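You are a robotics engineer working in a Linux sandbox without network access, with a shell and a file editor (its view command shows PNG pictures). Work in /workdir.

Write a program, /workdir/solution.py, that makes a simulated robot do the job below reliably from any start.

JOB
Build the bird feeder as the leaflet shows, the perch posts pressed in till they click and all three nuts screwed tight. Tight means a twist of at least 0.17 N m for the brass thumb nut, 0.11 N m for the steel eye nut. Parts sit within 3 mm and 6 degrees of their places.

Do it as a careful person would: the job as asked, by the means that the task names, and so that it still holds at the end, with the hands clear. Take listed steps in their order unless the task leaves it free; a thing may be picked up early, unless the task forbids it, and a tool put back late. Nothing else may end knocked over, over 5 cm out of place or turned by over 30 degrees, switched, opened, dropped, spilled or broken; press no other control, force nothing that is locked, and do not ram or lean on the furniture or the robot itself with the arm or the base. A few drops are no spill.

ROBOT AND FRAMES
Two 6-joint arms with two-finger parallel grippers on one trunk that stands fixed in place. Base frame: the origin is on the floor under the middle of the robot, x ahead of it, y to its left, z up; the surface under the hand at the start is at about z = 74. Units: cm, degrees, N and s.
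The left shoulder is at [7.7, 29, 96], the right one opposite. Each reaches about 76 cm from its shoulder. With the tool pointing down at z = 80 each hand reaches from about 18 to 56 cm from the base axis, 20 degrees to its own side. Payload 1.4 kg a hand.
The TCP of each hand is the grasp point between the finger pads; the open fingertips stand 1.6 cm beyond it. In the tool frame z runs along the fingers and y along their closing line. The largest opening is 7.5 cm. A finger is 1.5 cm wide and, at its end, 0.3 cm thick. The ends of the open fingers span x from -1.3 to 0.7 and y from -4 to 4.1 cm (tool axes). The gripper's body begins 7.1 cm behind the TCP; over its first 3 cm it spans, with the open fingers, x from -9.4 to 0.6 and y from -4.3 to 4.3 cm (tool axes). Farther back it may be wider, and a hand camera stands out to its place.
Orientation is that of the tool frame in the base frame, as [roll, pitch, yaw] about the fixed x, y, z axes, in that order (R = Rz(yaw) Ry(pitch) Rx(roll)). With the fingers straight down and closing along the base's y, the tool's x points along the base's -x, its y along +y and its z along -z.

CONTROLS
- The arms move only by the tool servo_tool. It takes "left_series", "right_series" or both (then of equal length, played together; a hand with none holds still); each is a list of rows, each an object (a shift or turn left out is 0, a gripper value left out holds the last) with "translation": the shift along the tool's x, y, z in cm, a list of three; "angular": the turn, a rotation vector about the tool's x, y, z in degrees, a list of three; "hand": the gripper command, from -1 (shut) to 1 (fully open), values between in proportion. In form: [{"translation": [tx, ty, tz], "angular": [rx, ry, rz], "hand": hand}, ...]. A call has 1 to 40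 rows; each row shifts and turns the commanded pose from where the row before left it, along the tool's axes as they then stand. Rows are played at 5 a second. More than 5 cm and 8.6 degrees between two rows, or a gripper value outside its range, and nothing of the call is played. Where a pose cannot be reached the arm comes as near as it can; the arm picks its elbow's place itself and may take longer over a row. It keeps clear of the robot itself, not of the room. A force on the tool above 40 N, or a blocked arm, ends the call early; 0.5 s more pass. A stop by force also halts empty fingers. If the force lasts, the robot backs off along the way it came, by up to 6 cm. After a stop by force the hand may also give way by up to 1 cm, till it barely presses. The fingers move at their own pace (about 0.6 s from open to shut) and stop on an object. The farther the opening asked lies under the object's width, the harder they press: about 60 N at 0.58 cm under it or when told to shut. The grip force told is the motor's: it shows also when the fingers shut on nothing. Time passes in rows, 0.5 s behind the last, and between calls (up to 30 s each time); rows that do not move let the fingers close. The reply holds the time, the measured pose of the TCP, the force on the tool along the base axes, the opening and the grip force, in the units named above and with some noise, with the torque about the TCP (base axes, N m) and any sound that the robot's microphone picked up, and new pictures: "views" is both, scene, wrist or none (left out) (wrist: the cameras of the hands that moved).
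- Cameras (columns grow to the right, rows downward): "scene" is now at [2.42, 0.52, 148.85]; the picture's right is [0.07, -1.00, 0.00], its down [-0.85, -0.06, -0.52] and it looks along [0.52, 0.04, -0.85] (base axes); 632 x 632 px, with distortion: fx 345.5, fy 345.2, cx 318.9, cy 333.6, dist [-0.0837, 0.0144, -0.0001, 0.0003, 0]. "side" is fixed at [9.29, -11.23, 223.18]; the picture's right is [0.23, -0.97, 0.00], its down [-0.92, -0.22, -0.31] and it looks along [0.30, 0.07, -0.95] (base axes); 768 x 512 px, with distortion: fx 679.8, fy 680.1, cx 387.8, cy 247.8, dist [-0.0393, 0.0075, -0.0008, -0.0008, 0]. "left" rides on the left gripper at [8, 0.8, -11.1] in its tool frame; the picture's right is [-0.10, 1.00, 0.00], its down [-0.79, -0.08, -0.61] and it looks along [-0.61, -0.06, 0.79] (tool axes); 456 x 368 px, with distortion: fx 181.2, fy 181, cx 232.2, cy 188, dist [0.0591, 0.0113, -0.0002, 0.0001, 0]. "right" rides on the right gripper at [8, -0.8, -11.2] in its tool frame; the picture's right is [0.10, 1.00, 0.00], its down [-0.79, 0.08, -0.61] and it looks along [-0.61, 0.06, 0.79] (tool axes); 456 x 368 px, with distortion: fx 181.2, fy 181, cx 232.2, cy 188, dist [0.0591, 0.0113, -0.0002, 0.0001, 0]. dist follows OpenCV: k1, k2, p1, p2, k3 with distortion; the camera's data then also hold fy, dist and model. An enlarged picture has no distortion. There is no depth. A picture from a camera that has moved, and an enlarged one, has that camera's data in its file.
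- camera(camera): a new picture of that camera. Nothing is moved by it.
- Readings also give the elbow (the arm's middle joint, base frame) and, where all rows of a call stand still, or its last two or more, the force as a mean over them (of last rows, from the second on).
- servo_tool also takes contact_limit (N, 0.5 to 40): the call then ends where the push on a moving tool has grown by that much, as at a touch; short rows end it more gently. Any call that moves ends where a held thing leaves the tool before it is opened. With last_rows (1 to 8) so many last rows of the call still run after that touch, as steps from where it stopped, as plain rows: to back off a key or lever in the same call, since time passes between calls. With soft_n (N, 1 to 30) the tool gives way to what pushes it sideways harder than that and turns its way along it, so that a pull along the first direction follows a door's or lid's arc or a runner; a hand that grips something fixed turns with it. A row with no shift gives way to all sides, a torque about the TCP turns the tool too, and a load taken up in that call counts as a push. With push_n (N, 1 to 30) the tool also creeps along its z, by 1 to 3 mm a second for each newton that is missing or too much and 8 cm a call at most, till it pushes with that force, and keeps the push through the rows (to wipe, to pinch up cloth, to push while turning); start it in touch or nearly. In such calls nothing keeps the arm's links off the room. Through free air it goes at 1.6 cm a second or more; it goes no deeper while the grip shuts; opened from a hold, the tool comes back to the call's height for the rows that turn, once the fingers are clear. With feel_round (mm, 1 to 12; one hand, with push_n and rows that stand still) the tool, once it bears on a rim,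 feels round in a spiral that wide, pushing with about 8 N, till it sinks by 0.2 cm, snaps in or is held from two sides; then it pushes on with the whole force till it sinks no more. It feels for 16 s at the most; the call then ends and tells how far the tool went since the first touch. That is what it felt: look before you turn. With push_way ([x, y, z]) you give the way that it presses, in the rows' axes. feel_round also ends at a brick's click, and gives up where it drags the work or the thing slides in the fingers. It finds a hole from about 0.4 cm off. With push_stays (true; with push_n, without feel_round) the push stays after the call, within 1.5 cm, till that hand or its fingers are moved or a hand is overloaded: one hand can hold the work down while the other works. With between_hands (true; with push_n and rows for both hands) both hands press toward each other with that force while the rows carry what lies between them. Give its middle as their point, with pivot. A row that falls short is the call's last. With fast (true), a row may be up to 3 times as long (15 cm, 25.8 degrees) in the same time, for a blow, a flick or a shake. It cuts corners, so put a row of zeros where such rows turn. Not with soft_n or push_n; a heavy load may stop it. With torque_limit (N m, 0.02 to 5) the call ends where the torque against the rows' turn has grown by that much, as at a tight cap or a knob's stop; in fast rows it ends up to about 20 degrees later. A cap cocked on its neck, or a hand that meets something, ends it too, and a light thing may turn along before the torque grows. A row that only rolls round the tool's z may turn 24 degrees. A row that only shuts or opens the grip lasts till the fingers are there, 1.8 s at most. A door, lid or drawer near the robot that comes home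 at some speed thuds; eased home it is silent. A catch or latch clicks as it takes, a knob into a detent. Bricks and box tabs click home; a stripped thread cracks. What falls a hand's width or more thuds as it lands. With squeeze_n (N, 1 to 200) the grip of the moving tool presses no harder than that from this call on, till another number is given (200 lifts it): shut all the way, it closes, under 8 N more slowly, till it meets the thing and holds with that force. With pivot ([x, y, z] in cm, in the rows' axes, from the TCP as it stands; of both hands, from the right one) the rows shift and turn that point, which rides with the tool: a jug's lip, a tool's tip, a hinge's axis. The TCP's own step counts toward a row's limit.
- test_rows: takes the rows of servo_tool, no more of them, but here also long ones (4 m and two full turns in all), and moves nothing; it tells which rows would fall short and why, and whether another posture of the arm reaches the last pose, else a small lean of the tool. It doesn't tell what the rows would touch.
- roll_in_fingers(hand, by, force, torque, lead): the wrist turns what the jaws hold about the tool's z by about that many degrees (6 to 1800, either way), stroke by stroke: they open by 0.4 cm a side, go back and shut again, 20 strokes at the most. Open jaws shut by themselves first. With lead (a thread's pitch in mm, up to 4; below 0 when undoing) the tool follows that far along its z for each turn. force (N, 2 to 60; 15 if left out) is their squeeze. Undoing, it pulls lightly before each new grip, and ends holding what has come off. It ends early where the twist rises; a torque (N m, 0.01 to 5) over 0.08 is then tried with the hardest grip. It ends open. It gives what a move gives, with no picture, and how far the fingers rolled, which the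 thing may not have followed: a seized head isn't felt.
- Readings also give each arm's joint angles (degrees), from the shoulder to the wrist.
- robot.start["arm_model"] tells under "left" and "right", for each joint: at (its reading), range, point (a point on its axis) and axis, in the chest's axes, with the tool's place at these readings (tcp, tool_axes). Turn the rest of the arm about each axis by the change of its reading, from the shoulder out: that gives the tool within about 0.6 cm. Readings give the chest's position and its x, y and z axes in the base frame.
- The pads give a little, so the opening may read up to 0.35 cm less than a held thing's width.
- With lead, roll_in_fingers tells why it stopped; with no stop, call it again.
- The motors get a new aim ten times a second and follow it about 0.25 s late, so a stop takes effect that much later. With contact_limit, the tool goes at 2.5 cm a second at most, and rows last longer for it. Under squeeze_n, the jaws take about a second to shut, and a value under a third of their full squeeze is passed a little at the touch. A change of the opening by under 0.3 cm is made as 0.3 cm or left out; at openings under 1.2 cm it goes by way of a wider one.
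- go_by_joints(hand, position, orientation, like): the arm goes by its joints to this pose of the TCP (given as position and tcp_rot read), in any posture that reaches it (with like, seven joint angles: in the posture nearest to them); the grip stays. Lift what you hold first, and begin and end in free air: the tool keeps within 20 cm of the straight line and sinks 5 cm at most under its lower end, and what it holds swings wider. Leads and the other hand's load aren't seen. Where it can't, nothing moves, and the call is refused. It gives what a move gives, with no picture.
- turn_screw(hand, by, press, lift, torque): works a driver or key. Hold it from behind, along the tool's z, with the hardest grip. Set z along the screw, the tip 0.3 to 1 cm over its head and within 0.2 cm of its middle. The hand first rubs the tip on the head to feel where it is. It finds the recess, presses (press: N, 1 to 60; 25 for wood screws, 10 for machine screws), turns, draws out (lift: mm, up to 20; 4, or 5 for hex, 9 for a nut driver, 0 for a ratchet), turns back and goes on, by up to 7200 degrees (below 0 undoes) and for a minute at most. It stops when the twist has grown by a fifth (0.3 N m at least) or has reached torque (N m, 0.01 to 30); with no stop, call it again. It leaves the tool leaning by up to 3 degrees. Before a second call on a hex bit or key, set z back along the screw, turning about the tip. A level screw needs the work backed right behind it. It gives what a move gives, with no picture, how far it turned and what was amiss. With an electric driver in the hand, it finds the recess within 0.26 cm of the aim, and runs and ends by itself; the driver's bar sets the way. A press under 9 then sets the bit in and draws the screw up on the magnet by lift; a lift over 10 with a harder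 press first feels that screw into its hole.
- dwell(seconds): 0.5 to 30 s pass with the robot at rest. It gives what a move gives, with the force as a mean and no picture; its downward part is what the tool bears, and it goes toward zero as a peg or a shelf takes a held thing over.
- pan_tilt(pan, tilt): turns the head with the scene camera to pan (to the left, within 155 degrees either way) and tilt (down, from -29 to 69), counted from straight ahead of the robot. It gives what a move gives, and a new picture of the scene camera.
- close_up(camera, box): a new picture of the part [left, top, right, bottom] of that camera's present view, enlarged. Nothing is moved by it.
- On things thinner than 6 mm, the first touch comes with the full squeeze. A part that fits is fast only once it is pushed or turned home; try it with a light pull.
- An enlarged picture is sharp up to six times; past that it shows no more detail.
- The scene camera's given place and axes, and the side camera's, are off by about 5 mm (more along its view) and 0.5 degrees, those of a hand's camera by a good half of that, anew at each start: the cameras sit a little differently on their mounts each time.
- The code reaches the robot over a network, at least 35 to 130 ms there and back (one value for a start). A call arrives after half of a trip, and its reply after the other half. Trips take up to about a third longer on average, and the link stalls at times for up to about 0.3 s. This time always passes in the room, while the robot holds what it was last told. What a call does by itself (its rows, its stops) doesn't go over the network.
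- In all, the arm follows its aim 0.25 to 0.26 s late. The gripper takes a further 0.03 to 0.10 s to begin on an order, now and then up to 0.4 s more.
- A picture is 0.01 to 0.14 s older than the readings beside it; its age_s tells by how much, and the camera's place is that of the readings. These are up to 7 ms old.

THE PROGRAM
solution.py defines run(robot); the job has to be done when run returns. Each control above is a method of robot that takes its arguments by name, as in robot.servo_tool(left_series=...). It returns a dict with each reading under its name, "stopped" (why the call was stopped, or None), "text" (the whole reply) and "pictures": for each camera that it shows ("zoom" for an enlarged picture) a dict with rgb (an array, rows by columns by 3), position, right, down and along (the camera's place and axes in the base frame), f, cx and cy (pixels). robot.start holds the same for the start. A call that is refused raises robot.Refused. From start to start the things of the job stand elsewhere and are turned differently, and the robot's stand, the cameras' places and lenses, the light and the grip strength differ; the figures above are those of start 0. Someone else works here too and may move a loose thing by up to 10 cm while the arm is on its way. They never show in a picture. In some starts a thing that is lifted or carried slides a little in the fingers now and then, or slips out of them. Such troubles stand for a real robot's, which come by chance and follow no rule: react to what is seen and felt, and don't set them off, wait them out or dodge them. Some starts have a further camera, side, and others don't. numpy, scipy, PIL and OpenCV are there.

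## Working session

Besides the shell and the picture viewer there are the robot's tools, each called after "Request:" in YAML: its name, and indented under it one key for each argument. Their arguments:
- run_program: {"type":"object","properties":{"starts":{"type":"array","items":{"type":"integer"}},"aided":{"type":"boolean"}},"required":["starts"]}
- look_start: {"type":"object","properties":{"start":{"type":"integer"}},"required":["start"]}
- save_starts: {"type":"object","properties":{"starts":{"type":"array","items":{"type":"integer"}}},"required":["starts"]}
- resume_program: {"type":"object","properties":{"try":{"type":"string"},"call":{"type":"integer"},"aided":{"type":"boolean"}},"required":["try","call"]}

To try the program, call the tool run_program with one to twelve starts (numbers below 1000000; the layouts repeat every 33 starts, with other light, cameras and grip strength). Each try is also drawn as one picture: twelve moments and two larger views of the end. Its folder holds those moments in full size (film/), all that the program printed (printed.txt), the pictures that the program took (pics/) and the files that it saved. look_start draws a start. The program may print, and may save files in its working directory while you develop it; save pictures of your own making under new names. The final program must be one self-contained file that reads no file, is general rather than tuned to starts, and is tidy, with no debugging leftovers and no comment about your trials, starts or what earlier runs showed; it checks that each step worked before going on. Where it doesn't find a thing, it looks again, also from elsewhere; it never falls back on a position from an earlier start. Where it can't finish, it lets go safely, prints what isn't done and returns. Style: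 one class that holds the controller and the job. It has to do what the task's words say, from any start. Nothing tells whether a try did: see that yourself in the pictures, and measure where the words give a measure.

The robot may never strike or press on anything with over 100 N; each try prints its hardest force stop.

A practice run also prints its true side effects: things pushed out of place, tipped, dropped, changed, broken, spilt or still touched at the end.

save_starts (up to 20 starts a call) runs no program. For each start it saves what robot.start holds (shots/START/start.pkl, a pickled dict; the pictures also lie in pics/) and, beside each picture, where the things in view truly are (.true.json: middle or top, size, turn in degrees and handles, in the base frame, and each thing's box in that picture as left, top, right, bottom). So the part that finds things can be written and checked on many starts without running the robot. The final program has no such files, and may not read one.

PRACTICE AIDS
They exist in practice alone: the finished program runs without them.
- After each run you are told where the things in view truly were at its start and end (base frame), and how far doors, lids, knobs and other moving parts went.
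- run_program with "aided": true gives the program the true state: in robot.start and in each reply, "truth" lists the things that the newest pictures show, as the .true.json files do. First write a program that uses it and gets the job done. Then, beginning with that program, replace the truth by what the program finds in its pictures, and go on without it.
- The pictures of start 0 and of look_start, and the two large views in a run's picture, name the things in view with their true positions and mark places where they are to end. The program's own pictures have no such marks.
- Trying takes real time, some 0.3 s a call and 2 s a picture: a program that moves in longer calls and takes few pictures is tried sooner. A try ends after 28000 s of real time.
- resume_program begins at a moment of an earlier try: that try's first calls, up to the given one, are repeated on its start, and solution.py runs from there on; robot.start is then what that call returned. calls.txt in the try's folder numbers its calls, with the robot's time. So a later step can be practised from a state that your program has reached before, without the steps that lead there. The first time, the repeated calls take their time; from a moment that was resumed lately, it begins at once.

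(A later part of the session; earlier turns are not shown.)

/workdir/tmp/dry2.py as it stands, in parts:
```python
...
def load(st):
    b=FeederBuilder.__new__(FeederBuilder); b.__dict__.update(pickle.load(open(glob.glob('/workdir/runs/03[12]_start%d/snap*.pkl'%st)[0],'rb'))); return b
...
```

```bash
cd /workdir && cat src/60_room.py src/27_grips.py
```

```text
    # ------------------------------------------------------------ making room

    def loose_parts(self, sort=None):
        return [n for n in self.things if kind(n) in PLACES and n not in self.seat and sort in (None, kind(n))]

    def lanes(self, name, ways):
        """For some ways to drag the floor or the rack: what lies in each lane, and what it costs to clear it."""
        outline = self.footprint(name, self.pose(name))[:, 0]
        blockers, costs = [[] for _ in ways], np.zeros(len(ways))
        for other in [n for n in self.things if self.parent[n] is None and n != name]:
            footprint = self.footprint(other, self.pose(other))[:, 0]
            needed = min(1.2, gaps_between(outline, footprint)[0] - 0.15)
            for k in np.flatnonzero(gaps_between(outline, footprint, ways[:, :2]) < needed):
                blockers[k].append(other)
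                costs[k] += dict(holder=3.5, roof=4, end=4, rail=3.5, bar=3, floor=np.inf, rack=np.inf, leaflet=np.inf).get(kind(other), 2)
        for k, way in enumerate(ways):
            if min(cv2.pointPolygonTest(self.table, (float(x), float(y)), True) for x, y in outline + way[:2]) < -3.5:
                costs[k] = np.inf
        return blockers, costs

    def handle(self, name, way):
        """The best hold to drag the floor or the rack by: on itself, or on a part that stands in it."""
        best, middle = None, self.pose(name)[:3, 3]
        for part in [n for n in self.group(name) if n == name or (kind(n) in ('pan', 'rail', 'end', 'pane') and (n in self.seat or name == 'rack'))]:
            bottom = middle[2] + (HOLLOW[name] if part == name else self.shape(name)['size'][2])
            G, widths, costs = grasps(part, [ground_under(self.pose(part), bottom)])
            lever = np.abs(np.cross((self.pose(part) @ G)[:, :3, 3] - middle, unit(way))[:, 2])
            move = self.best_hold(part, (G, widths, costs + 0.2 * lever), self.obstacles([name] * (part == name)), True, way)
            if move and (not best or move['cost'] < best['cost']):
                best = move
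        return best

    def clear_lane(self, name, way, blockers):
        outline = self.footprint(name, self.pose(name))
        for other in blockers:
            self.set_aside(other, [cv2.convexHull(np.vstack([outline, outline + np.float32(way[:2])]))])

    def drag(self, name, way, blockers=()):
        """Slides the floor or the rack over the table, once the things in its lane are out of the way."""
        goal = self.pose(name)[:3, 3] + way
        self.clear_lane(name, way, blockers)
        move = self.handle(name, way)
        self.note('drag', name, way, move and (move['name'], move['hand'], move['cost']))
        if not move:
            raise Trouble(f'there is no hold on the {name}')
        hand = move['hand']
        self.close_on(move)
        for _ in range(12):
            left, before = (goal - self.pose(name)[:3, 3]) * [1, 1, 0], self.pose(hand)[:3, 3]
            if np.linalg.norm(left) < 0.8:
                break
            stopped = self.slide(hand, left * min(1, 4 / np.linalg.norm(left)), 0.8)
            self.value[name] = shift(*(self.pose(hand)[:3, 3] - before) * [1, 1, 0]) @ self.value[name]
            self.loosen(name, 0.3 * self.slack(name))
            self.follow(name)
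            self.note('dragged', self.pose(name)[:3, 3], heading(self.pose(name)[:2, 0]), self.reply[hand + '_force'])
            self.insist(stopped)
            if np.linalg.norm((goal - self.pose(name)[:3, 3])[:2]) > np.linalg.norm(left) - 0.3:
                break
        self.glide(hand, self.pose(hand))
        self.grip(hand, max(move['opening'], 1.25))
        self.lift(hand)
        self.follow(name)

    def set_aside(self, name, lanes=()):
        """Moves a loose thing to a free spot on the table, off some lanes."""
        hand = self.parent[name] if self.parent[name] in SIDE else None
        if name == 'holder':
            self.home.setdefault(name, self.pose(name))
        for rest in rests(name)[1::-1] if kind(name) == 'post' else self.ways_to_rest(name):
            goal = self.table_goal(name, rest, lanes=lanes)
            target = hand and self.destination(hand, goal)
            if target is not None:
                return self.put_down(hand, target)
            move = not hand and self.move_to(name, goal)
            if move:
                return self.carry_out(move)
        raise Trouble(f'there is no place to put {name}')

    def ease(self, stand, ways, trouble, rate):
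        """Drags the floor or the rack along the way that lessens trouble() most, if one is worth its
        length (at some rate) and the clearing of its lane.  True if it did."""
        self.follow(stand)
        T, (blockers, costs) = self.value[stand], self.lanes(stand, ways)
        costs += 1.5 + rate * np.linalg.norm(ways, axis=1) + self.setbacks * self.rng.random(len(ways))
        least, best = trouble(), None
        for k in np.argsort(costs):
            if costs[k] < least - 5 * rate:
                self.value[stand] = shift(*ways[k]) @ T
                cost = costs[k] + trouble()
                self.value[stand] = T
                if cost < least - 2 * rate and self.handle(stand, ways[k]):
                    least, best = cost, k
        if best is not None:
            self.home.update({stand: T} if stand == 'rack' and stand not in self.home else {})
            self.drag(stand, ways[best], blockers[best])
        return best is not None

    def centre_floor(self):
        """Slides the floor to where both hands reach all of it."""
        def awkward():
            T = self.pose('floor')
            return 0.9 * max(T[0, 3] + 5 * abs(T[0, 0]) - 41, 0) + 0.25 * max(abs(T[1, 3]) - 4, 0)

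        self.ease('floor', box(range(0, -30, -1), range(-13, 14, 2), (0,)), awkward, 0.03)

    def bring_floor_in_reach(self, name):
        """Slides the floor if the hands can hardly put a part into it where it stands."""
        def trouble():
            return 2 * min(NO_WAY, *self.placing_costs(name).values())

        if trouble() > 11:
            self.ease('floor', box((0, 3, -3, -6, -9, -13, -17, -21), (0, 4, -4, 8, -8), (0,))[1:], trouble, 0.2)

    def hold_cost(self, name, way=(0, 0, 0), skip=()):
        """The cost of the best hold on a part, were it shifted some way."""
        T = self.value[name]
        self.value[name] = shift(*way) @ T
        hold = self.can_take(name, skip)
        self.value[name] = T
        return hold['cost'] if hold else NO_WAY

    def best_rake(self, name):
        """The best way to slide a part toward the middle of the table under the shut fingertips, or None."""
        T, shape, best = self.pose(name), self.shape(name), None
        if self.parent[name] or kind(name) in ('pane', 'end'):
            return None
        middle = apply(T, (0, 0, 2.69) if name == 'eye' else shape['middle'])
        ways = turn(2, heading((38 - middle[0], -0.4 * middle[1])) + np.array([0, 30, -30, 60, -60]))[:, :3, 0]
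        ways = np.vstack([6 * ways, 3 * ways])
        blockers, costs = self.lanes(name, ways)
        costs += [0.1 * k + self.hold_cost(name, ways[k], blockers[k]) if cost < np.inf else 0 for k, cost in enumerate(costs)]
        way, blockers = ways[costs.argmin()], blockers[costs.argmin()]
        spot, back = middle - 0.3 * shape['size'].min() * unit(way), UP + 0.6 * unit(way)
        for hand, s in SIDE.items() if costs.min() < np.inf else ():
            facing = shift(*spot) @ turn(2, heading(spot - [6, 30 * s, 0]) + np.arange(0, 360, 15))
            tools = facing[:, None, None] @ turn(1, np.arange(180, 105, -7))[:, None] @ turn(2, np.arange(0, 360, 15)) @ shift(0.1, 0, -1.5)
            tools = shift(0, 0, shape['size'].min() + 1) @ tools[joint_room(self.angles_for(hand, tools)) > 3]
            for _ in range(7 * bool(len(tools))):
                tools[:, 2, 3] -= gripper_gaps(hand, tools, 0, self.solids_at(name, T))[0] - 0.15
            gone = [name] + blockers
            stages = [self.stances(hand, shift(*off) @ tools[:, None], 0.0, self.obstacles(skip), (0,))
                      for off, skip in ((0 * back, ()), (3 * back, ()), (way / 2, gone), (way, gone))]
            found = self.cheapest(self.setbacks * self.rng.random(len(tools)), stages, best['cost'] if best else np.inf)
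            if found:
                best = dict(hand=hand, cost=found[0], reach=inv(T) @ tools[found[1]], way=way, back=back, blockers=blockers, then=costs.min())
        return best

    def rake(self, name, move):
        """Presses the shut fingertips on a part that cannot be taken where it lies, and slides it over the table."""
        hand, planned = move['hand'], self.pose(name)

        def tool(height):
            return shift(*height * move['back']) @ self.pose(name) @ move['reach']

        self.note('rake', name, hand, move['cost'], move['way'], 180 - tilt(tool(0)))
        self.clear_lane(name, move['way'], [n for n in move['blockers'] if kind(n) in PLACES and self.can_take(n)])
        self.park(OTHER[hand])
        self.travel(hand, tool(3), 0)
        self.look_around(hand)
        self.make_sure(hand, name, planned)
        self.insist(self.glide(hand, tool(0.6)))
        self.inspect(hand, name)
        self.home_in(hand, lambda: tool(0.6), 0.2, 3)
        depth = min(0.65, gripper_gaps(hand, tool(0)[None], 0, [])[0][0] - 0.15)
        self.insist(self.slide(hand, (tool(0) - self.pose(hand))[:3, 3] - depth * UP, 0.2))
        self.note('pressed', depth, self.pose(hand)[:3, 3] - tool(0)[:3, 3], self.reply[hand + '_force'])
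        stopped = self.slide(hand, move['way'], 0.4)
        self.note('raked', stopped, self.reply[hand + '_force'])
        self.value[name] = shift(*move['way']) @ self.value[name]
        self.loosen(name, self.slack(name))
        self.lift(hand, 3)
        self.take_stock()

    def make_way(self, name):
        """Helps a part that can hardly be taken: shifts a loose thing beside it, or the rack, or the part
        itself.  True if it did."""
        def trouble(skip=()):
            if kind(name) == 'pane':
                return (self.move_to(name, self.fitting_goal(name), DEAD_END) or dict(cost=NO_WAY))['cost']
            return self.hold_cost(name, skip=skip)

        def trouble_to_rake():
            return (self.best_rake(name) or dict(cost=NO_WAY))['cost']

        def near(other, gap):
            return other in self.things and other != name and gaps_between(outline[:, 0], self.footprint(other, self.pose(other))[:, 0])[0] < gap

        now, outline = trouble(), self.footprint(name, self.pose(name))
        if now < max(6.3 - self.setbacks, 4):
            return False
        for other in self.loose_parts() + ['holder'] if kind(name) != 'pane' else ():
            if near(other, 10) and not self.parent[other] and trouble([other]) + self.hold_cost(other) < now - 2:
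                self.set_aside(other, [cv2.convexHull(np.vstack([outline + np.float32(p) for p in circle(6, corners=8)]))])
                return True
        ways = box((0, -1.5, -3, -5, -7.5, -10, -13, -16, -19), (0, 3, -3, 6, -6, 10, -10), (0,))[1:]
        if near('rack', 16) and self.ease('rack', ways, trouble, 0.25):
            return True
        move = self.best_rake(name)
        if move and (now == NO_WAY or move['then'] < now - 1.5):
            self.rake(name, move)
            return True
        return now == NO_WAY and near('rack', 16) and self.ease('rack', ways, trouble_to_rake, 0.25)

    def fetch_from_behind(self):
        """Brings forward the parts that the feeder would bar the hands from, once it stands tall."""
        tall = [solid for sort in ('end', 'roof') for T in PLACES[sort].poses for solid in self.solids_at(sort, self.pose('floor') @ T)]
        gone = self.loose_parts('end') + self.loose_parts('pane')
        for name in [n for n in self.loose_parts() if n not in gone]:
            for _ in range(4):
                later = (self.can_take(name, gone, tall) or dict(cost=NO_WAY))['cost']
                if later < 6 or not self.make_way(name):
                    break
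            if later > 3 and later > self.hold_cost(name) + 2:
                self.set_aside(name)

    def put_back(self):
        """Returns the rack and the holder to where they stood."""
        for name in sorted(self.home, reverse=True):
            way = (self.home[name] - self.pose(name))[:3, 3] * [1, 1, 0]
            if np.linalg.norm(way) < 3.7 and apart(self.home[name], self.nearest_alike(name, self.pose(name), self.home[name]))[1] < 15:
                continue
            if name == 'rack':
                ways = np.array([way - short * unit(way) for short in (0, 1.5, 3)])
                k = next((k for k in range(3) if self.handle(name, ways[k])), 0)
                self.drag(name, ways[k], self.lanes(name, ways)[0][k] and ['holder'])
            else:
                spots = [shift(x, y) @ self.home[name] @ T for x in (0, -1, -2) for y in (0, 1.5, -1.5) for T in alike(name)]
                room = self.room_map([name], blind=False)
                move = self.move_to(name, self.resting_goal(spots, [apart(T, self.home[name])[0] - 3 * min(self.room_at(room, name, T), 1) for T in spots]))
                if not move:
                    raise Trouble('the holder cannot be put back')
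                self.carry_out(move)


# ---------------------------------------------------------------- grips and places

def along(offsets, z, width, penalty):
    return [((u * s, 0, z), Y, width, penalty * u) for u in offsets for s in ((1, -1) if u else (1,))]


# Where each kind may be pinched: point, closing axis, width, and how much worse that is than the best.
GRIPS = dict(pan=along((0, 2, 3.5, 4.7), 1.45, 3.96, 0.1) + [((u, 0, 1.3), X, 0.15, 1.6) for u in (5.63, -5.63)]
             + [((0, v, 1.3), Y, 0.15, 2.0) for v in (1.91, -1.91)],
             wedge=along((0, 2, 3.5, 4.7), 1.35, 3.94, 0.12),
             post=[((0, 0, z), X, 1.59, 0) for z in (1.75, 2.1)] + [((0, 0, 2.03), UP, 4.05, 0.6)],
             rail=along((0, 2.5, 5), 0.6, 1.8, 0.15), cup=[((0, 0, 2.35), X, 4.82, 0)],
             roof=along((0, 2, 4.5), 5.15, 2.4, 0.5), bar=along((0, 2.5, 4.5), 0.5, 1.98, 0.15),
             end=[((0, 0, 11.3), X, 1.79, 0)] + [((0, y, 10), X, 1.79, 0.2) for y in (2.6, -2.6)],
             pane=along((0, 2.5, 4.5), 6.8, 0.3, 0.12), thumb=[((0, 0, 0.95), X, 2.46, 0)],
             eye=[((0, 0, 3.2), Y, 0.66, 0), ((0, 0, 0.55), X, 2.0, 0), ((0, 0, 2.15), UP, 4.3, 2)]
             + [((0, 0, 2.69), turn(1, a)[:3, 0], 3.22, 1.5) for a in (0, 20, -20, 40, -40)],
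             holder=along((0, 2, 4), 0.8, 3.4, 0.1), rack=[((u, 0, 1.3), X, 0.86, 0) for u in (12.03, -12.03)],
             floor=[((0, v, 1.35), Y, 2.48, 0) for v in (8.26, -8.26)] + [((u, 0, 1.35), X, 1.05, 0) for u in (14.48, -14.48)])
HOLLOW = dict(floor=0.97, rack=0.6)    # how high the bottoms of their recesses are
# For turning a nut: the fingers' opening, the height of their pinch, and the twist (N m) to end with.
WRENCH = dict(thumb=(3.3, 1.1, 0.26), eye=(4.3, 2.8, 0.19))
PITCH = 0.1

# Points of the pads (x, z) that may take the pinch, the best first, each with its cost.
PAD = np.array([(-0.1, 0.2), (-0.1, 0.5), (-0.1, 0.8), (0.2, 0.8), (-0.5, 0.8), (-0.1, 1.05), (0.2, 1.05), (-0.45, 1.05),
                (-0.1, 1.25), (0.25, 1.25), (-0.45, 1.25), (0.35, 1.38)])
PAD = np.c_[PAD, 0.8 * PAD[:, 1] + 0.5 * np.abs(PAD[:, 0] + 0.1) + 3 * np.maximum(PAD[:, 1] - 1.1, 0)]


def fitting(poses, keep_above, rises, x=0.0, y=0.0):
    return Fitting(poses, keep_above, rises, np.unique([(x, y, 0), (-x, -y, 0)], axis=0))


# For each kind, in the leaflet's order: its places on the floor, the height on the part that fingers must stay above there,
# the heights above the place at which it meets a hole, rod or groove, and its points that meet them.
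Fitting = collections.namedtuple('Fitting', 'poses keep_above rises feet')
PLACES = dict(wedge=fitting([shift(0, 0, 0.97)], 0.8, [0.73], 5.7),
              pan=fitting([shift(0, v, 0.97) for v in (4.9, -4.9)], 0.8, [0.73], 5.7),
              post=fitting([shift(u, v, 0.97) for u in (10, -10) for v in (8.2, -8.2)], 0.78, [0.73]),
              rail=fitting([shift(0, v, 3.74) for v in (8.2, -8.2)], 0, [1.28], 10),
              cup=fitting([shift(u, 0, 0.97) for u in (11.8, -11.8)], 0.8, [0.73]),
              end=fitting([turn(2, a) @ shift(-7.4, 0, 0.97) for a in (0, 180)], 1.4, [15.93, 0.73], 0, 4.4),
              pane=fitting([shift(0, v, 3.97) for v in (3.39, -3.39)], 1.4, [8.0], 6.9),
              roof=fitting([shift(0, 0, 9.77)], 4.45, [3.43], 7.4), bar=fitting([shift(0, 0, 15.27)], 0, [1.63], 7.4),
              thumb=fitting([shift(u, 0, 16.06) for u in (7.4, -7.4)], 0.3, [0.84]), eye=fitting([shift(0, 0, 16.06)], 0, [0.8]))


def alike(name):
    """The turns that leave a thing looking the same."""
    return turn(2, np.arange(0, 360, 15 if kind(name) in ROUND else SHAPES[kind(name)]['headings']))


def grasps(name, planes, pads=PAD):
    """Tool poses in a part's frame, each as deep as some planes (normal, height) under the fingers allow;
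    with their widths and costs."""
    found, planes = [], planes + [(UP, PLACES['roof'].keep_above)] * (name == 'roof')
    for point, y, width, cost in GRIPS[kind(name)]:
        z = unit(np.cross(y, Y if abs(y[1]) < 0.5 else X))
        sides = alike(name) if kind(name) in ROUND and not y[2] else turn(2, [0, 180])[:2 - bool(y[2])]
        G = shift(*point) @ sides @ frame(np.c_[np.cross(y, z), y, z], np.zeros(3))
        G = (np.concatenate([G, G @ turn(2, 180)]) if y[2] else G)[:, None] @ turn(1, np.arange(0, 360, 5))
        G = G.reshape(-1, 1, 4, 4) @ np.array([shift(-x, 0, -z) for x, z, _ in pads])
        fine = np.ones(G.shape[:2], bool)
        for normal, height in planes:
            lean = np.abs(G[..., :3, 1] @ normal)
            lowest = (carried(G.reshape(-1, 4, 4), FINGER_CORNERS * [1, 0, 1]) @ normal).min(1).reshape(fine.shape)
            lowest -= np.where(lean > 0.45, lean * (width / 2 + 0.85), 0)
            fine &= (lowest > height + 0.13) & (G[..., :3, 2] @ normal < -0.4) & ((lean < 0.2) | ((lean > 0.45) & (name == 'wedge')))
        costs = np.where(fine, cost + pads[:, 2], np.inf)
        found += [(g[c.argmin()], width, c.min()) for g, c in zip(G, costs) if c.min() < np.inf]
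    return [np.array(column) for column in zip(*found)] or [np.zeros((0, 4, 4)), np.zeros(0), np.zeros(0)]


def slanted(T, widths, pinch_height, skews, tips):
    """Tool poses turned about the vertical and tipped sideways against their grasps, which a light part
    follows as the fingers shut; with the openings that they need and their costs."""
    skew, tip = (a.ravel() for a in np.meshgrid(skews, tips))
    facing = turn(2, heading(T[:, :3, 1].T) - 90)
    facing[:, :3, 3] = carried(T, np.array([[0, 0, 1.0]]))[:, 0]
    S = facing[:, None] @ turn(2, skew) @ turn(0, tip) @ (inv(facing) @ T)[:, None]
    a, b = np.abs(skew) * DEG, np.abs(tip) * DEG
    openings = np.minimum(widths[:, None] / np.cos(a) / np.cos(b) + 2.0 * np.tan(a) + 1.1, 7.5)
    lowest = (S[..., 2, :3] @ (FINGER_CORNERS * [1, 0, 1]).T).min(-1) + S[..., 2, 3]
    rise = np.maximum(TABLE + 0.12 - lowest + np.abs(S[..., 2, 1]) * (openings / 2 + 0.3), 0) * (b > 0)
    S[..., 2, 3] += rise
    catches = ((b == 0) | (lowest + rise < pinch_height - 0.15)) & ((a == 0) | (widths[:, None] < 4))
    return S, openings, np.where(catches, 3.5 * a + 8 * b + (a + b > 0), np.inf)


def some_rows(stances, chosen):
    return dict(stances, **{key: stances[key][chosen] for key in ('poses', 'widths', 'cost', 'checked')})


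def run_lengths(fine):
    """For each entry along the last axis, how many entries in a row are true from it backward, round the end."""
    return np.cumprod([np.roll(fine, k, -1) for k in range(fine.shape[-1])], 0).sum(0)


def ground_under(T, height=TABLE):
    """A level plane of the room as (normal, height) in the frame of a thing at T."""
    return T[2, :3], height - T[2, 3]


def lies_sunk(name, T):
    """Whether a small part at T lies deep in a pan or in a recess of the floor."""
    heights = apply(T, SHAPES[kind(name)]['corners'])[:, 2] - TABLE
    return kind(name) in ('post',) + NUTS and 0.5 < heights.min() < 1.35 and heights.max() < 3.2


def bed_of(name, T):
    """The level that the fingers must stay above when they take a part at T, in its frame."""
    lowest = apply(T, SHAPES[kind(name)]['corners'])[:, 2].min()
    return ground_under(T, TABLE if lowest < TABLE + 0.5 else lowest if lies_sunk(name, T) else max(lowest, TABLE + 1.7))
```

```bash
cd /workdir && for f in runs/03[78]_start*/out.txt; do grep -hE '^ *[0-9.]* *(left|right) ' $f | cut -c1-260 | head -40; done | head -80; ls runs | tail -25
```

```text
left 3.0 1.96 3 every row is in reach
left 1.86 3.0 4 every row is in reach
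left 0.41 -0.05 3 left hand would fall short: row 3 (row 3: the arm would meet the robot's body; short by 0.3 cm and 0.0 degrees; no clear posture reaches the last pose from here; it does with the tool turned by [-14.0, 4.0, -1.0] degrees about the base axes)
left 1.8 3.0 3 every row is in reach
left 0.9 0.73 5 every row is in reach
left 1.07 0.43 6 every row is in reach
left 2.82 1.82 5 every row is in reach
left 2.06 0.14 5 every row is in reach
right 0.84 0.7 5 every row is in reach
right 1.97 1.48 5 every row is in reach
right 3.0 1.05 4 every row is in reach
right 0.75 -0.06 6 every row is in reach
right 2.2 0.42 4 every row is in reach
right 3.0 1.46 4 every row is in reach
right 1.22 1.29 5 every row is in reach
right 2.46 2.06 4 every row is in reach
left 2.61 0.06 5 every row is in reach
left 0.54 0.32 3 every row is in reach
left 1.44 1.11 6 every row is in reach
left 2.12 1.72 4 every row is in reach
left 3.0 1.55 4 every row is in reach
left 2.23 0.96 8 every row is in reach
left 3.0 1.72 5 every row is in reach
left 2.34 2.07 5 every row is in reach
right 3.0 1.3 5 every row is in reach
right 1.4 1.12 4 every row is in reach
right 0.07 2.79 5 right hand would fall short: row 5 (row 5: the arm would meet the robot's body; short by 0.7 cm and 0.0 degrees; no clear posture reaches the last pose from here)
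right 0.45 0.36 5 every row is in reach
right -0.27 1.38 7 right hand would fall short: row 7 (row 7: the arm would meet the robot's body; short by 0.8 cm and 0.0 degrees; no clear posture reaches the last pose from here; it does with the tool turned by [2.0, 25.0, 16.0] degrees about the base axes)
right 1.42 3.0 5 every row is in reach
right 1.46 3.0 4 every row is in reach
right 0.95 0.63 6 every row is in reach
left 0.89 0.63 3 every row is in reach
left 1.48 0.9 4 every row is in reach
left 2.23 1.82 6 every row is in reach
left -0.26 -0.08 7 every row is in reach
left 3.0 2.06 6 every row is in reach
left 2.68 1.76 3 every row is in reach
left 0.95 0.97 5 every row is in reach
left 3.0 1.25 5 every row is in reach
right 1.38 0.18 7 every row is in reach
right 0.76 1.36 4 every row is in reach
right 1.92 1.06 6 every row is in reach
right 3.0 1.72 3 every row is in reach
right 1.58 1.34 4 every row is in reach
right 1.97 -0.03 6 every row is in reach
right 1.18 0.28 5 every row is in reach
right 2.4 1.37 4 every row is in reach
left 2.3 1.23 4 every row is in reach
left 1.91 1.28 6 every row is in reach
left 2.78 2.12 4 every row is in reach
left 1.42 1.06 5 every row is in reach
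left 1.86 1.06 5 every row is in reach
left 0.95 0.6 6 every row is in reach
left 2.15 1.71 5 every row is in reach
left 2.1 1.92 6 every row is in reach
right 3.0 0.36 4 every row is in reach
right 3.0 0.64 3 every row is in reach
right 2.92 0.95 8 every row is in reach
right 3.0 0.27 3 every row is in reach
right -0.24 2.35 4 right hand would fall short: row 4 (row 4: the arm would meet the robot's body; short by 1.0 cm and 0.0 degrees; no clear posture reaches the last pose from here)
right 2.13 3.0 5 every row is in reach
right 0.65 -0.17 4 every row is in reach
right 1.26 0.8 6 every row is in reach
left 0.47 3.0 6 every row is in reach
left 3.0 1.95 3 every row is in reach
left 0.24 -0.2 4 left hand would fall short: row 4 (row 4: the arm would meet the robot's body; short by 0.4 cm and 0.0 degrees; no clear posture reaches the last pose from here; it does with the tool turned by [-10.0, 11.0, -1.0] degrees about the base axes)
left 1.01 1.41 4 every row is in reach
left 0.58 0.45 3 every row is in reach
left 3.0 0.73 5 every row is in reach
left 2.2 1.96 3 every row is in reach
left 3.0 1.24 3 every row is in reach
right 0.59 0.26 5 every row is in reach
right 1.99 -0.12 4 every row is in reach
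right 2.15 1.07 7 every row is in reach
right 3.0 0.29 4 every row is in reach
right 0.87 -0.15 5 every row is in reach
right 1.42 -0.19 5 right hand would fall short: row 5 (row 5: the arm would meet the robot's body; short by 1.9 cm and 0.0 degrees; no clear posture reaches the last pose from here; it does with the tool turned by [-5.0, 9.0, -11.0] degrees about the base axes
right 3.0 1.95 3 every row is in reach
right 1.67 1.69 6 every row is in reach
035_start6
036_start1
036_start12
036_start16
036_start5
037_start20
037_start21
037_start22
037_start23
037_start24
037_start25
037_start26
037_start27
037_start28
037_start29
037_start30
037_start31
038_start1
038_start11
038_start12
038_start13
038_start16
038_start18
038_start3
038_start7
```

```bash
cd /workdir && cat src/40_plan.py && cat > tmp/plana.py <<'EOF'
import pickle,glob,numpy as np,re
D=[]
for f in glob.glob('runs/03[78]_start*/plate.pkl'): D+=pickle.load(open(f,'rb'))
print(len(D))
A=np.array([(d[3],d[4],'every row' not in d[6]) for d in D])
m=A[:,:2].min(1)
for lo,hi in zip([-1,-.2,-.1,0,.1,.2,.3,.4,.5,.7,1],[-.2,-.1,0,.1,.2,.3,.4,.5,.7,1,3.1]):
    for nm,k in (('fing',A[:,0]<=A[:,1]),('body',A[:,0]>A[:,1])):
        s=k&(m>=lo)&(m<hi); print(nm,lo,hi,s.sum(),int(A[s,2].sum()),end='   |  ')
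    print()
for d in D:
    if 'every row' not in d[6] and min(d[3],d[4])>0.1: print(d[0],np.round(d[1][:3,3],1),np.round(d[1][:3,2],2),d[2],round(d[3],2),round(d[4],2),d[5],d[6][:150])
EOF
python3 tmp/plana.py
```

```text
    # ------------------------------------------------------------ keeping clear

    def obstacles(self, skip=(), arm=None):
        """The robot's trunk, the things and perhaps an arm."""
        found = [(corners.min(0), corners.max(0), hull(corners)) for corners in ROBOT_BOXES]
        sunk = any(self.parent[n] == 'floor' and lies_sunk(n, self.pose(n)) for n in self.loose_parts())
        for name in self.things:
            if name not in skip:
                found += self.solids_at(name, shift(0, 0, -0.7 * (sunk and name == 'floor')) @ self.pose(name))
        return found + (arm_obstacles(arm, self.true_links(arm), self.width[arm]) if arm else [])

    def solids_at(self, name, T):
        corners = apply(T, self.shape(name)['bounds'])
        return list(zip(corners.min(1), corners.max(1), moved_solids(T, self.shape(name)['solids'])))

    def links_at(self, hand, T):
        base = self.value[hand + ' base']
        return [base @ F for F in links(hand, np.nan_to_num(joint_angles(hand, inv(base) @ T)))]

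    def clearances(self, hand, T, width, obstacles, load=None):
        """The least gaps, up to 3 cm, at many tool poses: of the fingers with their load (points in the
        tool frame), and of the rest of the arm."""
        F, (fingers, body) = self.links_at(hand, T), gripper_gaps(hand, T, width, obstacles)
        if load is not None:
            fingers = np.minimum(fingers, gaps(carried(T, load), np.zeros(len(load)), obstacles))
        arm = np.concatenate([carried(F[link], balls) for link, balls in ARM_BALLS.items()], 1)
        balls = np.vstack([CARRIAGE_BALLS, MOTOR_BALLS[hand]])
        own = (carried(T, balls) - F[1][:, None, :3, 3]) @ F[1][:, :3, :3]
        own[..., 2] -= np.clip(own[..., 2], 0, 26.4)
        to_upper_arm = (np.linalg.norm(own, axis=2) - balls[:, 3]).min(1) - 5.4
        return fingers, np.min([body, gaps(arm, np.vstack(list(ARM_BALLS.values()))[:, 3], obstacles), to_upper_arm], 0)

    def tools_at(self, hand, Q):
        """True tool poses for many sets of readings, with the present sag."""
        return self.value[hand + ' base'] @ links(hand, Q + self.joint_errors(hand, self.angles[hand]))[-1]

    def leeway(self, hand, Q, ends, width, obstacles, load, margin):
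        """For many sets of readings on a way between two ends: the gaps, and by how much they exceed what is
        needed.  That is some margin, but less near an end that is tight itself."""
        Q = np.vstack([ends, Q])
        T, room, out = self.tools_at(hand, Q), joint_room(Q), wrist_reach(Q)
        fine = (room > min(2, room[:2].min() - 0.1)) & (out > min(12, out[:2].min() - 0.1))
        gap = np.full(len(Q), -9.0)
        gap[fine] = np.minimum(*self.clearances(hand, T[fine], width, obstacles, load))
        away = np.linalg.norm(T[:, None, :3, 3] - T[:2, :3, 3], axis=2)
        return gap[2:], (gap - np.minimum(margin, (gap[:2] - 0.15 + 0.15 * away).min(1)))[2:]

    def route(self, hand, start, goal, width, obstacles, load=None, margin=1.5):
        """Joint readings to pass on a free way between two postures, or None."""
        def free_part(a, b):
            """How far along the way from a to b it is free."""
            Q = np.linspace(a, b, 2 + int(np.abs((b - a) * SWEEP).sum() / 1.5))
            blocked = np.flatnonzero(self.leeway(hand, Q, [start, goal], width, obstacles, load, margin)[1] < 0)
            return 1.0 if not len(blocked) else max(0, blocked[0] - 2) / (len(Q) - 1)

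        if free_part(start, goal) == 1:
            return [goal]
        trees = [[(start, None)], [(goal, None)]]
        for k in range(300):
            aim = start + (goal - start) * self.rng.random() + self.rng.normal(0, 8 + k / 4, 6) * [1, 1, 1, 1, 0.7, 1]
            aim += [0, -12, -4, 8, 0, 0]
            tips = []
            for tree in trees[::1 if k % 2 else -1]:
                near = min(tree, key=lambda node: np.abs((node[0] - aim) * SWEEP).sum())
                part = free_part(near[0], aim)
                if part == 0:
                    break
                aim = near[0] + part * (aim - near[0])
                tree.append((aim, near))
                tips.append(tree[-1])
            if len(tips) == 2 and part == 1:
                first, second = (list(branch(tip)) for tip in tips[::1 if k % 2 else -1])
                return shortened(first[::-1] + second[1:], lambda a, b: free_part(a, b) == 1, self.rng)[1:]
        return None

    def low_route(self, hand, start, goal, width, obstacles, load):
        """Like route, but it keeps a load low and away from the table's rim, where a fall does least harm."""
        first, last = self.tools_at(hand, np.array([start, goal]))[:, :3, 3]
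        count = 3 + int(max(np.linalg.norm((last - first)[:2]) / 2, np.abs(goal - start).max() / 9))
        climb = int(round((last - first)[2] / 2))
        across, levels = range(-7, 8), range(min(climb, 0), max(climb, 0) + 8)
        T = np.tile(self.tools_at(hand, np.linspace(start, goal, count))[:, None], (1, len(across) * len(levels), 1, 1))
        offsets = box((0,), across, levels) @ turn(2, heading(last - first))[:3, :3].T
        T[..., :3, 3] = np.linspace(first, last - 2 * climb * UP, count)[:, None] + 2 * offsets
        T, grid = T.reshape(-1, 4, 4), (count, len(across), len(levels))
        Q = np.nan_to_num(self.angles_for(hand, T @ self.value[hand + ' local']))
        ends = [np.ravel_multi_index((i, 7, levels.index(k)), grid) for i, k in ((0, 0), (count - 1, climb))]
        Q[ends] = start, goal
        gap, spare = self.leeway(hand, Q, [start, goal], width, obstacles, load, 1.8)
        risk = 0.25 * (T[:, 2, 3] - min(first[2], last[2])) + 0.2 * np.maximum(31 - T[:, 0, 3], 0) + 0.2 * np.maximum(np.abs(T[:, 1, 3]) - 44, 0)
        cost = np.where(spare >= 0, 1 + risk + 3 * (3 - gap) ** 2, np.inf)
        for _ in range(6):
            path = cheapest_path(cost.reshape(grid), *ends)
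            if path is None:
                break
            between = np.linspace(Q[path[:-1]], Q[path[1:]], 3, endpoint=False, axis=1)
            spare = self.leeway(hand, between.reshape(-1, 6), [start, goal], width, obstacles, load, 1.6)[1].reshape(-1, 3).min(1)
            if spare.min() > -0.15:
                return list(Q[path[1:]])
            cost[[k for k in path[1:][spare <= -0.15] if k not in ends]] = np.inf
        return None
320
fing -1 -0.2 6 5   |  body -1 -0.2 8 5   |  
fing -0.2 -0.1 4 4   |  body -0.2 -0.1 17 8   |  
fing -0.1 0 2 2   |  body -0.1 0 13 4   |  
fing 0 0.1 5 3   |  body 0 0.1 14 3   |  
fing 0.1 0.2 2 1   |  body 0.1 0.2 9 0   |  
fing 0.2 0.3 4 0   |  body 0.2 0.3 8 1   |  
fing 0.3 0.4 3 0   |  body 0.3 0.4 7 0   |  
fing 0.4 0.5 6 0   |  body 0.4 0.5 9 0   |  
fing 0.5 0.7 6 0   |  body 0.5 0.7 18 1   |  
fing 0.7 1 9 0   |  body 0.7 1 22 0   |  
fing 1 3.1 42 0   |  body 1 3.1 106 2   |  
right [ 19.9 -16.7  77.8] [-0.23 -0.16 -0.96] 7.5 0.1 0.31 4 right hand would fall short: row 4 (row 4: the arm would meet the robot's body; short by 0.6 cm and 0.0 degrees; no clear posture reaches the last pos
left [19.3 23.3 80. ] [ 0.05 -0.17 -0.98] 7.5 1.84 1.62 3 left hand would fall short: row 3 (row 3: the arm would meet the robot's body; short by 2.0 cm and 0.0 degrees; no clear posture reaches the last pose
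right [ 21.5 -19.3  75.9] [-0.12 -0.03 -0.99] 7.5 0.33 0.2 5 right hand would fall short: row 5 (row 5: the arm would meet the robot's body; short by 0.3 cm and 0.0 degrees; no clear posture reaches the last pos
left [19.8 24.7 79.5] [ 0.14 -0.16 -0.98] 7.49 1.96 1.54 3 left hand would fall short: row 3 (row 3: the arm would meet the robot's body; short by 1.7 cm and 0.0 degrees; no clear posture reaches the last pose
left [20.2 22.9 77.4] [ 0.13  0.15 -0.98] 7.49 1.39 0.64 3 left hand would fall short: row 3 (row 3: the arm would meet the robot's body; short by 1.1 cm and 0.0 degrees; no clear posture reaches the last pose
```

```bash
cd /workdir && grep -nE 'setback|rake|short|refus' runs/036_start1/out.txt | cut -c1-300 | head -40; ls runs/036_start1/*.pkl; cat src/30_class.py
```

```text
71:#62 45s rake wedge left 1.1847282071004537 [ 5.8  -1.55  0.  ] 35.0
87:#83 86s SETBACK out of reach [('install', 2867), ('make_way', 2792), ('rake', 2750), ('travel', 2081), ('go', 2061), ('insist', 2075)]
88:SNAP 83 setback t=86 wall 210 cpu 26 {'servo_tool': 91, 'pan_tilt': 3, 'close_up': 90}
114:#96 92s rake wedge right 1.3664434835341135 [ 5.8  -1.53  0.  ] 35.0
115:#97 110s SETBACK out of reach [('install', 2867), ('make_way', 2792), ('rake', 2750), ('travel', 2081), ('go', 2061), ('insist', 2075)]
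116:SNAP 97 setback t=110 wall 265 cpu 36 {'servo_tool': 115, 'pan_tilt': 3, 'close_up': 108, 'go_by_joints': 1}
142:#110 120s rake wedge right 1.1875450059769412 [5.79 1.58 0.  ] 28.0
146:#114 138s SETBACK out of reach [('install', 2867), ('make_way', 2792), ('rake', 2753), ('insist', 2075)]
147:SNAP 114 setback t=138 wall 326 cpu 47 {'servo_tool': 144, 'pan_tilt': 3, 'close_up': 129, 'go_by_joints': 1}
173:#127 147s rake wedge right 1.433930561313552 [5.79 1.58 0.  ] 35.0
177:#131 164s SETBACK out of reach [('install', 2867), ('make_way', 2792), ('rake', 2753), ('insist', 2075)]
178:SNAP 131 setback t=164 wall 374 cpu 58 {'servo_tool': 169, 'pan_tilt': 3, 'close_up': 141, 'go_by_joints': 2}
204:#144 175s rake wedge right 1.2661332710510587 [ 5.8  -1.53  0.  ] 28.0
208:#148 196s SETBACK out of reach [('install', 2867), ('make_way', 2792), ('rake', 2753), ('insist', 2075)]
209:SNAP 148 setback t=196 wall 443 cpu 69 {'servo_tool': 199, 'pan_tilt': 3, 'close_up': 166, 'go_by_joints': 3}
218:    self.rake(name, move)
220:  File "/workdir/dev/core.py", line 2753, in rake
240:    self.note('setback', trouble)
243:    elif w[0]=='setback': print('#%d %.0fs SETBACK'%(s.robot.n,s.robot.t),w[1],[(f.name,f.lineno) for f in traceback.extract_tb(w[1].__traceback__)[1:]] if isinstance(w[1],Trouble) else traceback.format_exc()); s.bad=getattr(s,'bad',0)+1; s.snap('setback'); assert s.bad<s.most and s.setbacks<s.t
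runs/036_start1/f0040.pkl
runs/036_start1/f0043.pkl
runs/036_start1/snap0045.pkl
runs/036_start1/snap0083.pkl
runs/036_start1/snap0097.pkl
runs/036_start1/snap0114.pkl
runs/036_start1/snap0131.pkl
runs/036_start1/snap0148.pkl

PARK = np.array([-120.0, 0, 125, 50, 90, 0])
AREA = box((16, 92), (-58, 58), (TABLE, TABLE + 8))
THINGS = ['floor', 'leaflet', 'roof', 'end 1', 'rack', 'end 2', 'pane 1', 'pane 2', 'rail 1', 'rail 2', 'holder', 'wedge',
          'cup 1', 'cup 2', 'post 1', 'post 2', 'post 3', 'post 4', 'thumb 1', 'thumb 2', 'pan 1', 'pan 2', 'bar', 'eye']
SQUEEZE = dict(cup=15, pan=30, post=50, thumb=40, eye=40)
MATES = dict(rail='post', end='rod', pane='end', roof='rod', bar='rod', thumb='rod', eye='bar')
OUT_OF_REACH = 'out of reach'
DEAD_END, NO_WAY = 9, 20    # the costs of a move from which no way on is known, and of one that cannot be made
FASTENED = ('post',) + NUTS
STANDS = dict(end='rack', pane='rack', post='holder')
SLOTS = dict(end=[turn(2, a) @ shift(-10.6, 0, 0.6) for a in (0, 180)], pane=[shift(0, y, 0.6) for y in (2.8, -2.8)],
             post=[shift(x, 0, 0.6) for x in (-6.3, -2.1, 2.1, 6.3)])


class Trouble(Exception):
    """A step did not work."""


class FeederBuilder:
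    """The controller of the two arms and the job."""

    def __init__(self, robot):
        self.robot = robot
        self.rng = np.random.default_rng(0)
        self.reply = robot.start
        self.lens = dict(robot.start['pictures'])
        self.reading = {h: self.tool_reading(h) for h in SIDE}
        self.command = dict(self.reading)
        self.angles = {h: joint_angles(h, self.reading[h]) for h in SIDE}
        self.width = {h: self.reply[h + '_width'] for h in SIDE}
        self.mount = {h: inv(self.reading[h]) @ camera_pose(self.lens[h]) for h in SIDE}
        self.value, self.parent, self.index, self.cov = {}, {}, {}, np.zeros((0, 0))
        self.things, self.table_tone, self.table = [], {}, None
        self.seat, self.fast, self.home = {}, set(), {}    # fitted parts, fastened ones, stands' own places
        self.pinch, self.adrift, self.mirages, self.clicks, self.setbacks = {}, set(), [], 0, 0
        self.start_filter()

    def note(self, *words):
        """A hook for progress reports."""

    # ------------------------------------------------------------ the filter
    # Each entry is a pose relative to its parent (a thing, a hand or the room), except the joints'
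    # errors.  A hand's true pose is base * arm(readings + errors) * local, where `local` takes up
    # what the arm's model leaves unexplained near the present posture.

    def start_filter(self):
        self.enter('scene', camera_pose(self.lens['scene']), spread((0.5, 0.5, 0.9), 0.5))
        for h, s in SIDE.items():
            at_shoulder = adjoint(shift(6, 30 * s, 96))
            self.enter(h + ' base', np.eye(4), at_shoulder @ spread(1.5, 0.7) @ at_shoulder.T)
            self.enter(h + ' joints', np.array([0, 0, -1.0, 0, 0, 0, 0, 0, 0.3, 0.6, 0.9, 0]),
                       np.diag([0.7, 0.8, 1.2, 3.5, 2.5, 2.5, 0.01, 0.06, 0.2, 0.4, 0.8, 0.5]) ** 2)
            self.enter(h + ' local', np.eye(4), spread(0.1, 0.15))
            self.enter(h + ' eye', self.mount[h], spread(0.35, 0.3), h)
            now = self.angles[h]
            self.angles[h] = joint_angles(h, shift(35, 20 * s, 88) @ turn(1, 180))
            tool = self.pose(h)
            self.update(self.rates(h, None)[:3], delta(tool, links(h, self.angles[h])[-1])[:3], 0.7 ** 2 * np.eye(3))
            self.angles[h] = now

    def enter(self, name, value, cov, parent=None):
        """Sets an entry anew, with no tie to the others."""
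        if name not in self.index:
            self.index[name] = slice(len(self.cov), len(self.cov) + len(cov))
            self.cov = np.pad(self.cov, (0, len(cov)))
        i = self.index[name]
        self.cov[i, :] = self.cov[:, i] = 0
        self.cov[i, i] = cov
        self.value[name], self.parent[name] = value, parent

    def attach(self, name, parent):
        """From now on a thing moves with this parent."""
        change = np.eye(len(self.cov))
        change[self.index[name]] = self.rates(name, parent)
        self.cov = change @ self.cov @ change.T
        self.value[name], self.parent[name] = inv(self.pose(parent)) @ self.pose(name), parent

    def loosen(self, name, cov):
        self.cov[self.index[name], self.index[name]] += cov

    def joint_errors(self, hand, q):
        errors = self.value[hand + ' joints']
        return errors[:6] + errors[6:] * joint_loads(hand, links(hand, q))

    def pose(self, name):
        """The true pose of a thing, camera or hand in the room."""
        if name is None:
            return np.eye(4)
        if name in SIDE:
            return self.true_tool(name, self.angles[name])
        return self.pose(self.parent[name]) @ self.value[name]

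    def true_tool(self, hand, q):
        return self.value[hand + ' base'] @ links(hand, q + self.joint_errors(hand, q))[-1] @ self.value[hand + ' local']

    def angles_for(self, hand, T):
        """The joint readings at which the tool truly is at T (one pose, or many with the present sag)."""
        q = joint_angles(hand, inv(self.value[hand + ' base']) @ T @ inv(self.value[hand + ' local']))
        rough = q - self.joint_errors(hand, self.angles[hand])
        return q - self.joint_errors(hand, rough) if q.ndim == 1 else rough

    def twists(self, name):
        A = np.zeros((6, len(self.cov)))
        while name is not None and name not in SIDE:
            A[:, self.index[name]] = adjoint(self.pose(name))
            name = self.parent[name]
        if name is not None:
            q, base = self.angles[name], adjoint(self.value[name + ' base'])
            J = base @ joint_twists(name, links(name, q + self.joint_errors(name, q)))
            A[:, self.index[name + ' base']] = base
            A[:, self.index[name + ' joints']] = np.c_[J, J * joint_loads(name, links(name, q))]
            A[:, self.index[name + ' local']] = adjoint(self.pose(name))
        return A

    def rates(self, name, seen_from):
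        """How a thing's pose relative to another changes with the filter's entries."""
        return adjoint(inv(self.pose(name))) @ (self.twists(name) - self.twists(seen_from))

    def doubt(self, name, seen_from):
        A = self.rates(name, seen_from)
        return A @ self.cov @ A.T

    def update(self, A, miss, noise, rounds=1, relinearise=None):
        before, change = dict(self.value), np.zeros(len(self.cov))
        for k in range(rounds):
            if k:
                A, miss = relinearise()
            gain = np.linalg.solve(A @ self.cov @ A.T + noise, A @ self.cov).T
            change = gain @ (miss + A @ change)
            for name, i in self.index.items():
                self.value[name] = before[name] + change[i] if before[name].ndim == 1 else before[name] @ step(change[i])
        keep = np.eye(len(self.cov)) - gain @ A
        self.cov = keep @ self.cov @ keep.T + gain @ noise @ gain.T

    def measure(self, name, seen_from, T, noise):
        """Tells the filter that a thing's pose relative to another is T."""
        def linearise():
            return self.rates(name, seen_from), delta(inv(self.pose(seen_from)) @ self.pose(name), T)
        A, miss = linearise()
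        self.update(A, miss, noise, 3 if np.linalg.norm(miss[3:]) > DEG else 1, linearise)

    def tool_reading(self, hand):
        R = Rotation.from_euler('xyz', self.reply[hand + '_tcp_rot'], degrees=True).as_matrix()
        return frame(R, self.reply[hand + '_position'])

    def arm_is_at(self, hand, reading):
        """Takes in a new reading; the farther the arm went, the less its local error still holds."""
        q = joint_angles(hand, reading)
        if np.isnan(q).any():
            q = np.delete(self.reply[hand + '_joint angles'], 2)
        went = np.linalg.norm(q - self.angles[hand])
        self.reading[hand], self.angles[hand] = reading, q
        if went > 0.3:
            name, keep = hand + ' local', np.exp(-0.01 - went / 120 - (went / 60) ** 2)
            i = self.index[name]
            self.cov[i, :] *= keep
            self.cov[:, i] *= keep
            self.loosen(name, (1 - keep ** 2) * spread(0.1, 0.15))
            self.value[name] = step(keep * delta(np.eye(4), self.value[name]))

    # ------------------------------------------------------------ looking

    def eye(self, camera):
        return camera if camera == 'scene' else camera + ' eye'

    def shape(self, name):
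        return fingers_shape(self.width[name]) if name in SIDE else SHAPES[kind(name)]

    def zoom(self, camera, points, margin=1.0):
        """An enlarged picture of some points of the room, or None if they are out of view."""
        lens = self.lens[camera]
        size = np.array(lens['rgb'].shape[1::-1])
        P = apply(inv(self.pose(self.eye(camera))), points)
        P = P[P[:, 2] > 2]
        if not len(P):
            return None
        uv = pixels(lens, P)
        pad = margin * lens['f'] / P[:, 2].min()
        low, high = np.clip(uv.min(0) - pad, 0, size), np.clip(uv.max(0) + pad, 0, size)
        if (high - low).min() < 4:
            return None
        half = np.maximum((high - low) / 2, size / 12)
        middle = np.clip((low + high) / 2, half, size - half)
        corners = [int(round(v)) for v in np.r_[middle - half, middle + half]]
        picture = self.ask('close_up', camera=camera, box=corners)['pictures']['zoom']
        picture['camera'] = camera
        if camera in SIDE:
            self.arm_is_at(camera, camera_pose(picture) @ inv(self.mount[camera]))
        return picture

    def in_view(self, picture):
        """The things that may show in a picture, with their poses in its camera's frame."""
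        view, size = inv(self.pose(self.eye(picture['camera']))), np.array(picture['rgb'].shape[1::-1])
        poses = {n: view @ self.pose(n) for n in self.things}
        corners = {n: pixels(picture, apply(T, self.shape(n)['corners'])) for n, T in poses.items()}
        return {n: poses[n] for n, uv in corners.items() if (uv.max(0) > 0).all() and (uv.min(0) < size).all()}

    def screens(self, picture, *names):
        """The solids, in the camera's frame, that may hide some things in a picture."""
        camera = picture['camera']
        view = inv(self.pose(self.eye(camera)))
        solids = [moved_solids(T, self.shape(n)['solids'], 0.12 * (n in self.seat)) for n, T in self.in_view(picture).items() if n not in names]
        for h in SIDE:
            if h not in names:
                solids.append(moved_solids(view @ self.pose(h), gripper_solids(self.width[h]), 0.1 if h == camera else 0.5))
            if h != camera:
                solids.append(moved_solids(view, self.arm_solids(h)))
        return np.concatenate(solids + [moved_solids(view, PLATE_SOLID)])

    def arm_solids(self, hand):
        F = self.true_links(hand)
        return np.array([moved_solids(F[link], solid, 0.25) for link, _, solid in ARM_PIECES[hand]])

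    def true_links(self, hand):
        q = self.angles[hand]
        return [self.value[hand + ' base'] @ F for F in links(hand, q + self.joint_errors(hand, q))[:-1]] + [self.pose(hand)]

    def fit(self, picture, name, T=None, extra=0.0):
        """Fits a thing near where it is expected, or near the pose T; `extra` widens the search."""
        eye, shape = self.eye(picture['camera']), self.shape(name)
        if T is None:
            T, cov = self.pose(name), self.doubt(name, eye)
        else:
            A = adjoint(inv(T)) @ self.twists(eye)
            cov = A @ self.cov @ A.T
        T = inv(self.pose(eye)) @ T
        found = fit_pose(picture, shape, T, 2 * cov + spread(0.03, 0.1) + extra, self.screens(picture, name), self.rng)
        found['moved'] = np.linalg.norm(apply(found['pose'], shape['middle']) - apply(T, shape['middle']))
        found['colour'] = found['part'] = 0.0
        if found['score']:
            found['part'] = found['count'] / len(visible_edges(endless(picture), shape, found['pose'], NOTHING)[0])
            inside = sample(tones(picture), found['inside'][None])[0] - self.table_tone[picture['camera']]
            found['colour'] = likeness(inside, shape['colour']).mean() if shape['colour'] else 1.0
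        return found

    def edge_on(self, picture, name):
        """Whether a picture shows a pane so narrow that it tells nothing about its place within its own plane."""
        return kind(name) == 'pane' and abs(unit((inv(self.pose(name)) @ self.pose(self.eye(picture['camera'])))[:3, 3] - 4 * UP)[1]) < 0.2

    def accept(self, picture, name, found, flaws=0.0):
        info, pull = found['info'].copy(), found['pull'].copy()
        if kind(name) in ROUND:
            info[5, :] = info[:, 5] = pull[5] = 0
        noise = np.linalg.inv(info + np.linalg.inv(spread(20, 90)))
        flaws += spread((0.5, 0.01, 0.5), (0.03, 5, 0.03)) if self.edge_on(picture, name) else spread(0.01, 0.03)
        self.measure(name, self.eye(picture['camera']), found['pose'] @ step(noise @ pull), noise + flaws)

    # ------------------------------------------------------------ moving

    def ask(self, tool, **arguments):
        try:
            reply = getattr(self.robot, tool)(**arguments)
        except self.robot.Refused as refusal:
            raise Trouble(f'the robot refused a call: {refusal}') from refusal
        self.clicks += any(said.startswith('heard') and 'snap' in said for said in reply['text'].splitlines())
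        return reply

    def call(self, tool, **arguments):
        self.reply = self.ask(tool, **arguments)
        for h in SIDE:
            if h + '_position' in self.reply:
                self.arm_is_at(h, self.tool_reading(h))
                self.width[h] = self.reply[h + '_width']
        return self.reply

    def play(self, ways, opening=None, **options):
        """Plays commanded poses, a list for each hand; gives why it stopped, or None."""
        count = max(len(way) for way in ways.values())
        for first in range(0, count, 40):
            series, lines = {}, {}
            for h, way in ways.items():
                lines[h] = [self.command[h]] + (list(way) + [way[-1]] * count)[first:min(first + 40, count)]
                series[h + '_series'] = rows(lines[h][0], lines[h][1:])
                if opening is not None:
                    series[h + '_series'][0]['hand'] = float(np.clip(opening / 3.75 - 1, -1, 1))
            reply = self.call('servo_tool', **series, **options)
            trouble = reply['stopped'] or (OUT_OF_REACH in reply['text'] and OUT_OF_REACH)
            for h, line in lines.items():
                if not trouble:
                    self.command[h] = line[-1]
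                elif 'lies on the row' in reply['text']:
                    self.command[h] = nearest_on(line, self.reading[h])
                else:
                    self.command[h] = self.reading[h]
            self.adrift.update(ways if trouble else ())
            for h in filter(self.held, ways):
                if 'left the tool' in str(trouble) or self.width[h] < min(0.4 * self.pinch[h], 0.5):
                    self.forget(self.held(h))
                    raise Trouble('a part slipped out of the fingers')
            if trouble:
                return trouble
        return None

    def held(self, hand):
        return next((n for n in self.things if self.parent[n] == hand), None)

    def carrier(self, name):
        """The hand that a thing moves with, or None."""
        return name if name is None or name in SIDE else self.carrier(self.parent[name])

    def joint_way(self, hand, waypoints, length=4.7, angle=8.2):
        """Commanded poses through some sets of joint readings, as few as the rows' limits allow."""
        last, q = self.command[hand], joint_angles(hand, self.command[hand])
        q = self.angles[hand] if np.isnan(q).any() else q
        dense = []
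        for goal in waypoints:
            dense += list(np.linspace(q, goal, 2 + int(3 * np.abs(goal - q).max()))[1:])
            q = goal
        poses, way = links(hand, np.array(dense))[-1], []
        for T, following in zip(poses[:-1], poses[1:]):
            turned = np.arccos(np.clip((np.sum(last[:3, :3] * following[:3, :3]) - 1) / 2, -1, 1)) / DEG
            if np.linalg.norm(following[:3, 3] - last[:3, 3]) > length or turned > angle:
                way.append(T)
                last = T
        return way + [poses[-1]]

    def commanded(self, hand, T):
        q = self.angles_for(hand, T)
        if np.isnan(q).any():
            raise Trouble(f'the {hand} arm is too short for a pose')
        return links(hand, q)[-1]

    def glide(self, hand, T, length=3.0, angle=6.0, **options):
        """Takes the tool straight to the true pose T."""
        return self.play({hand: straight(self.command[hand], self.commanded(hand, T), length, angle)}, **options)
```

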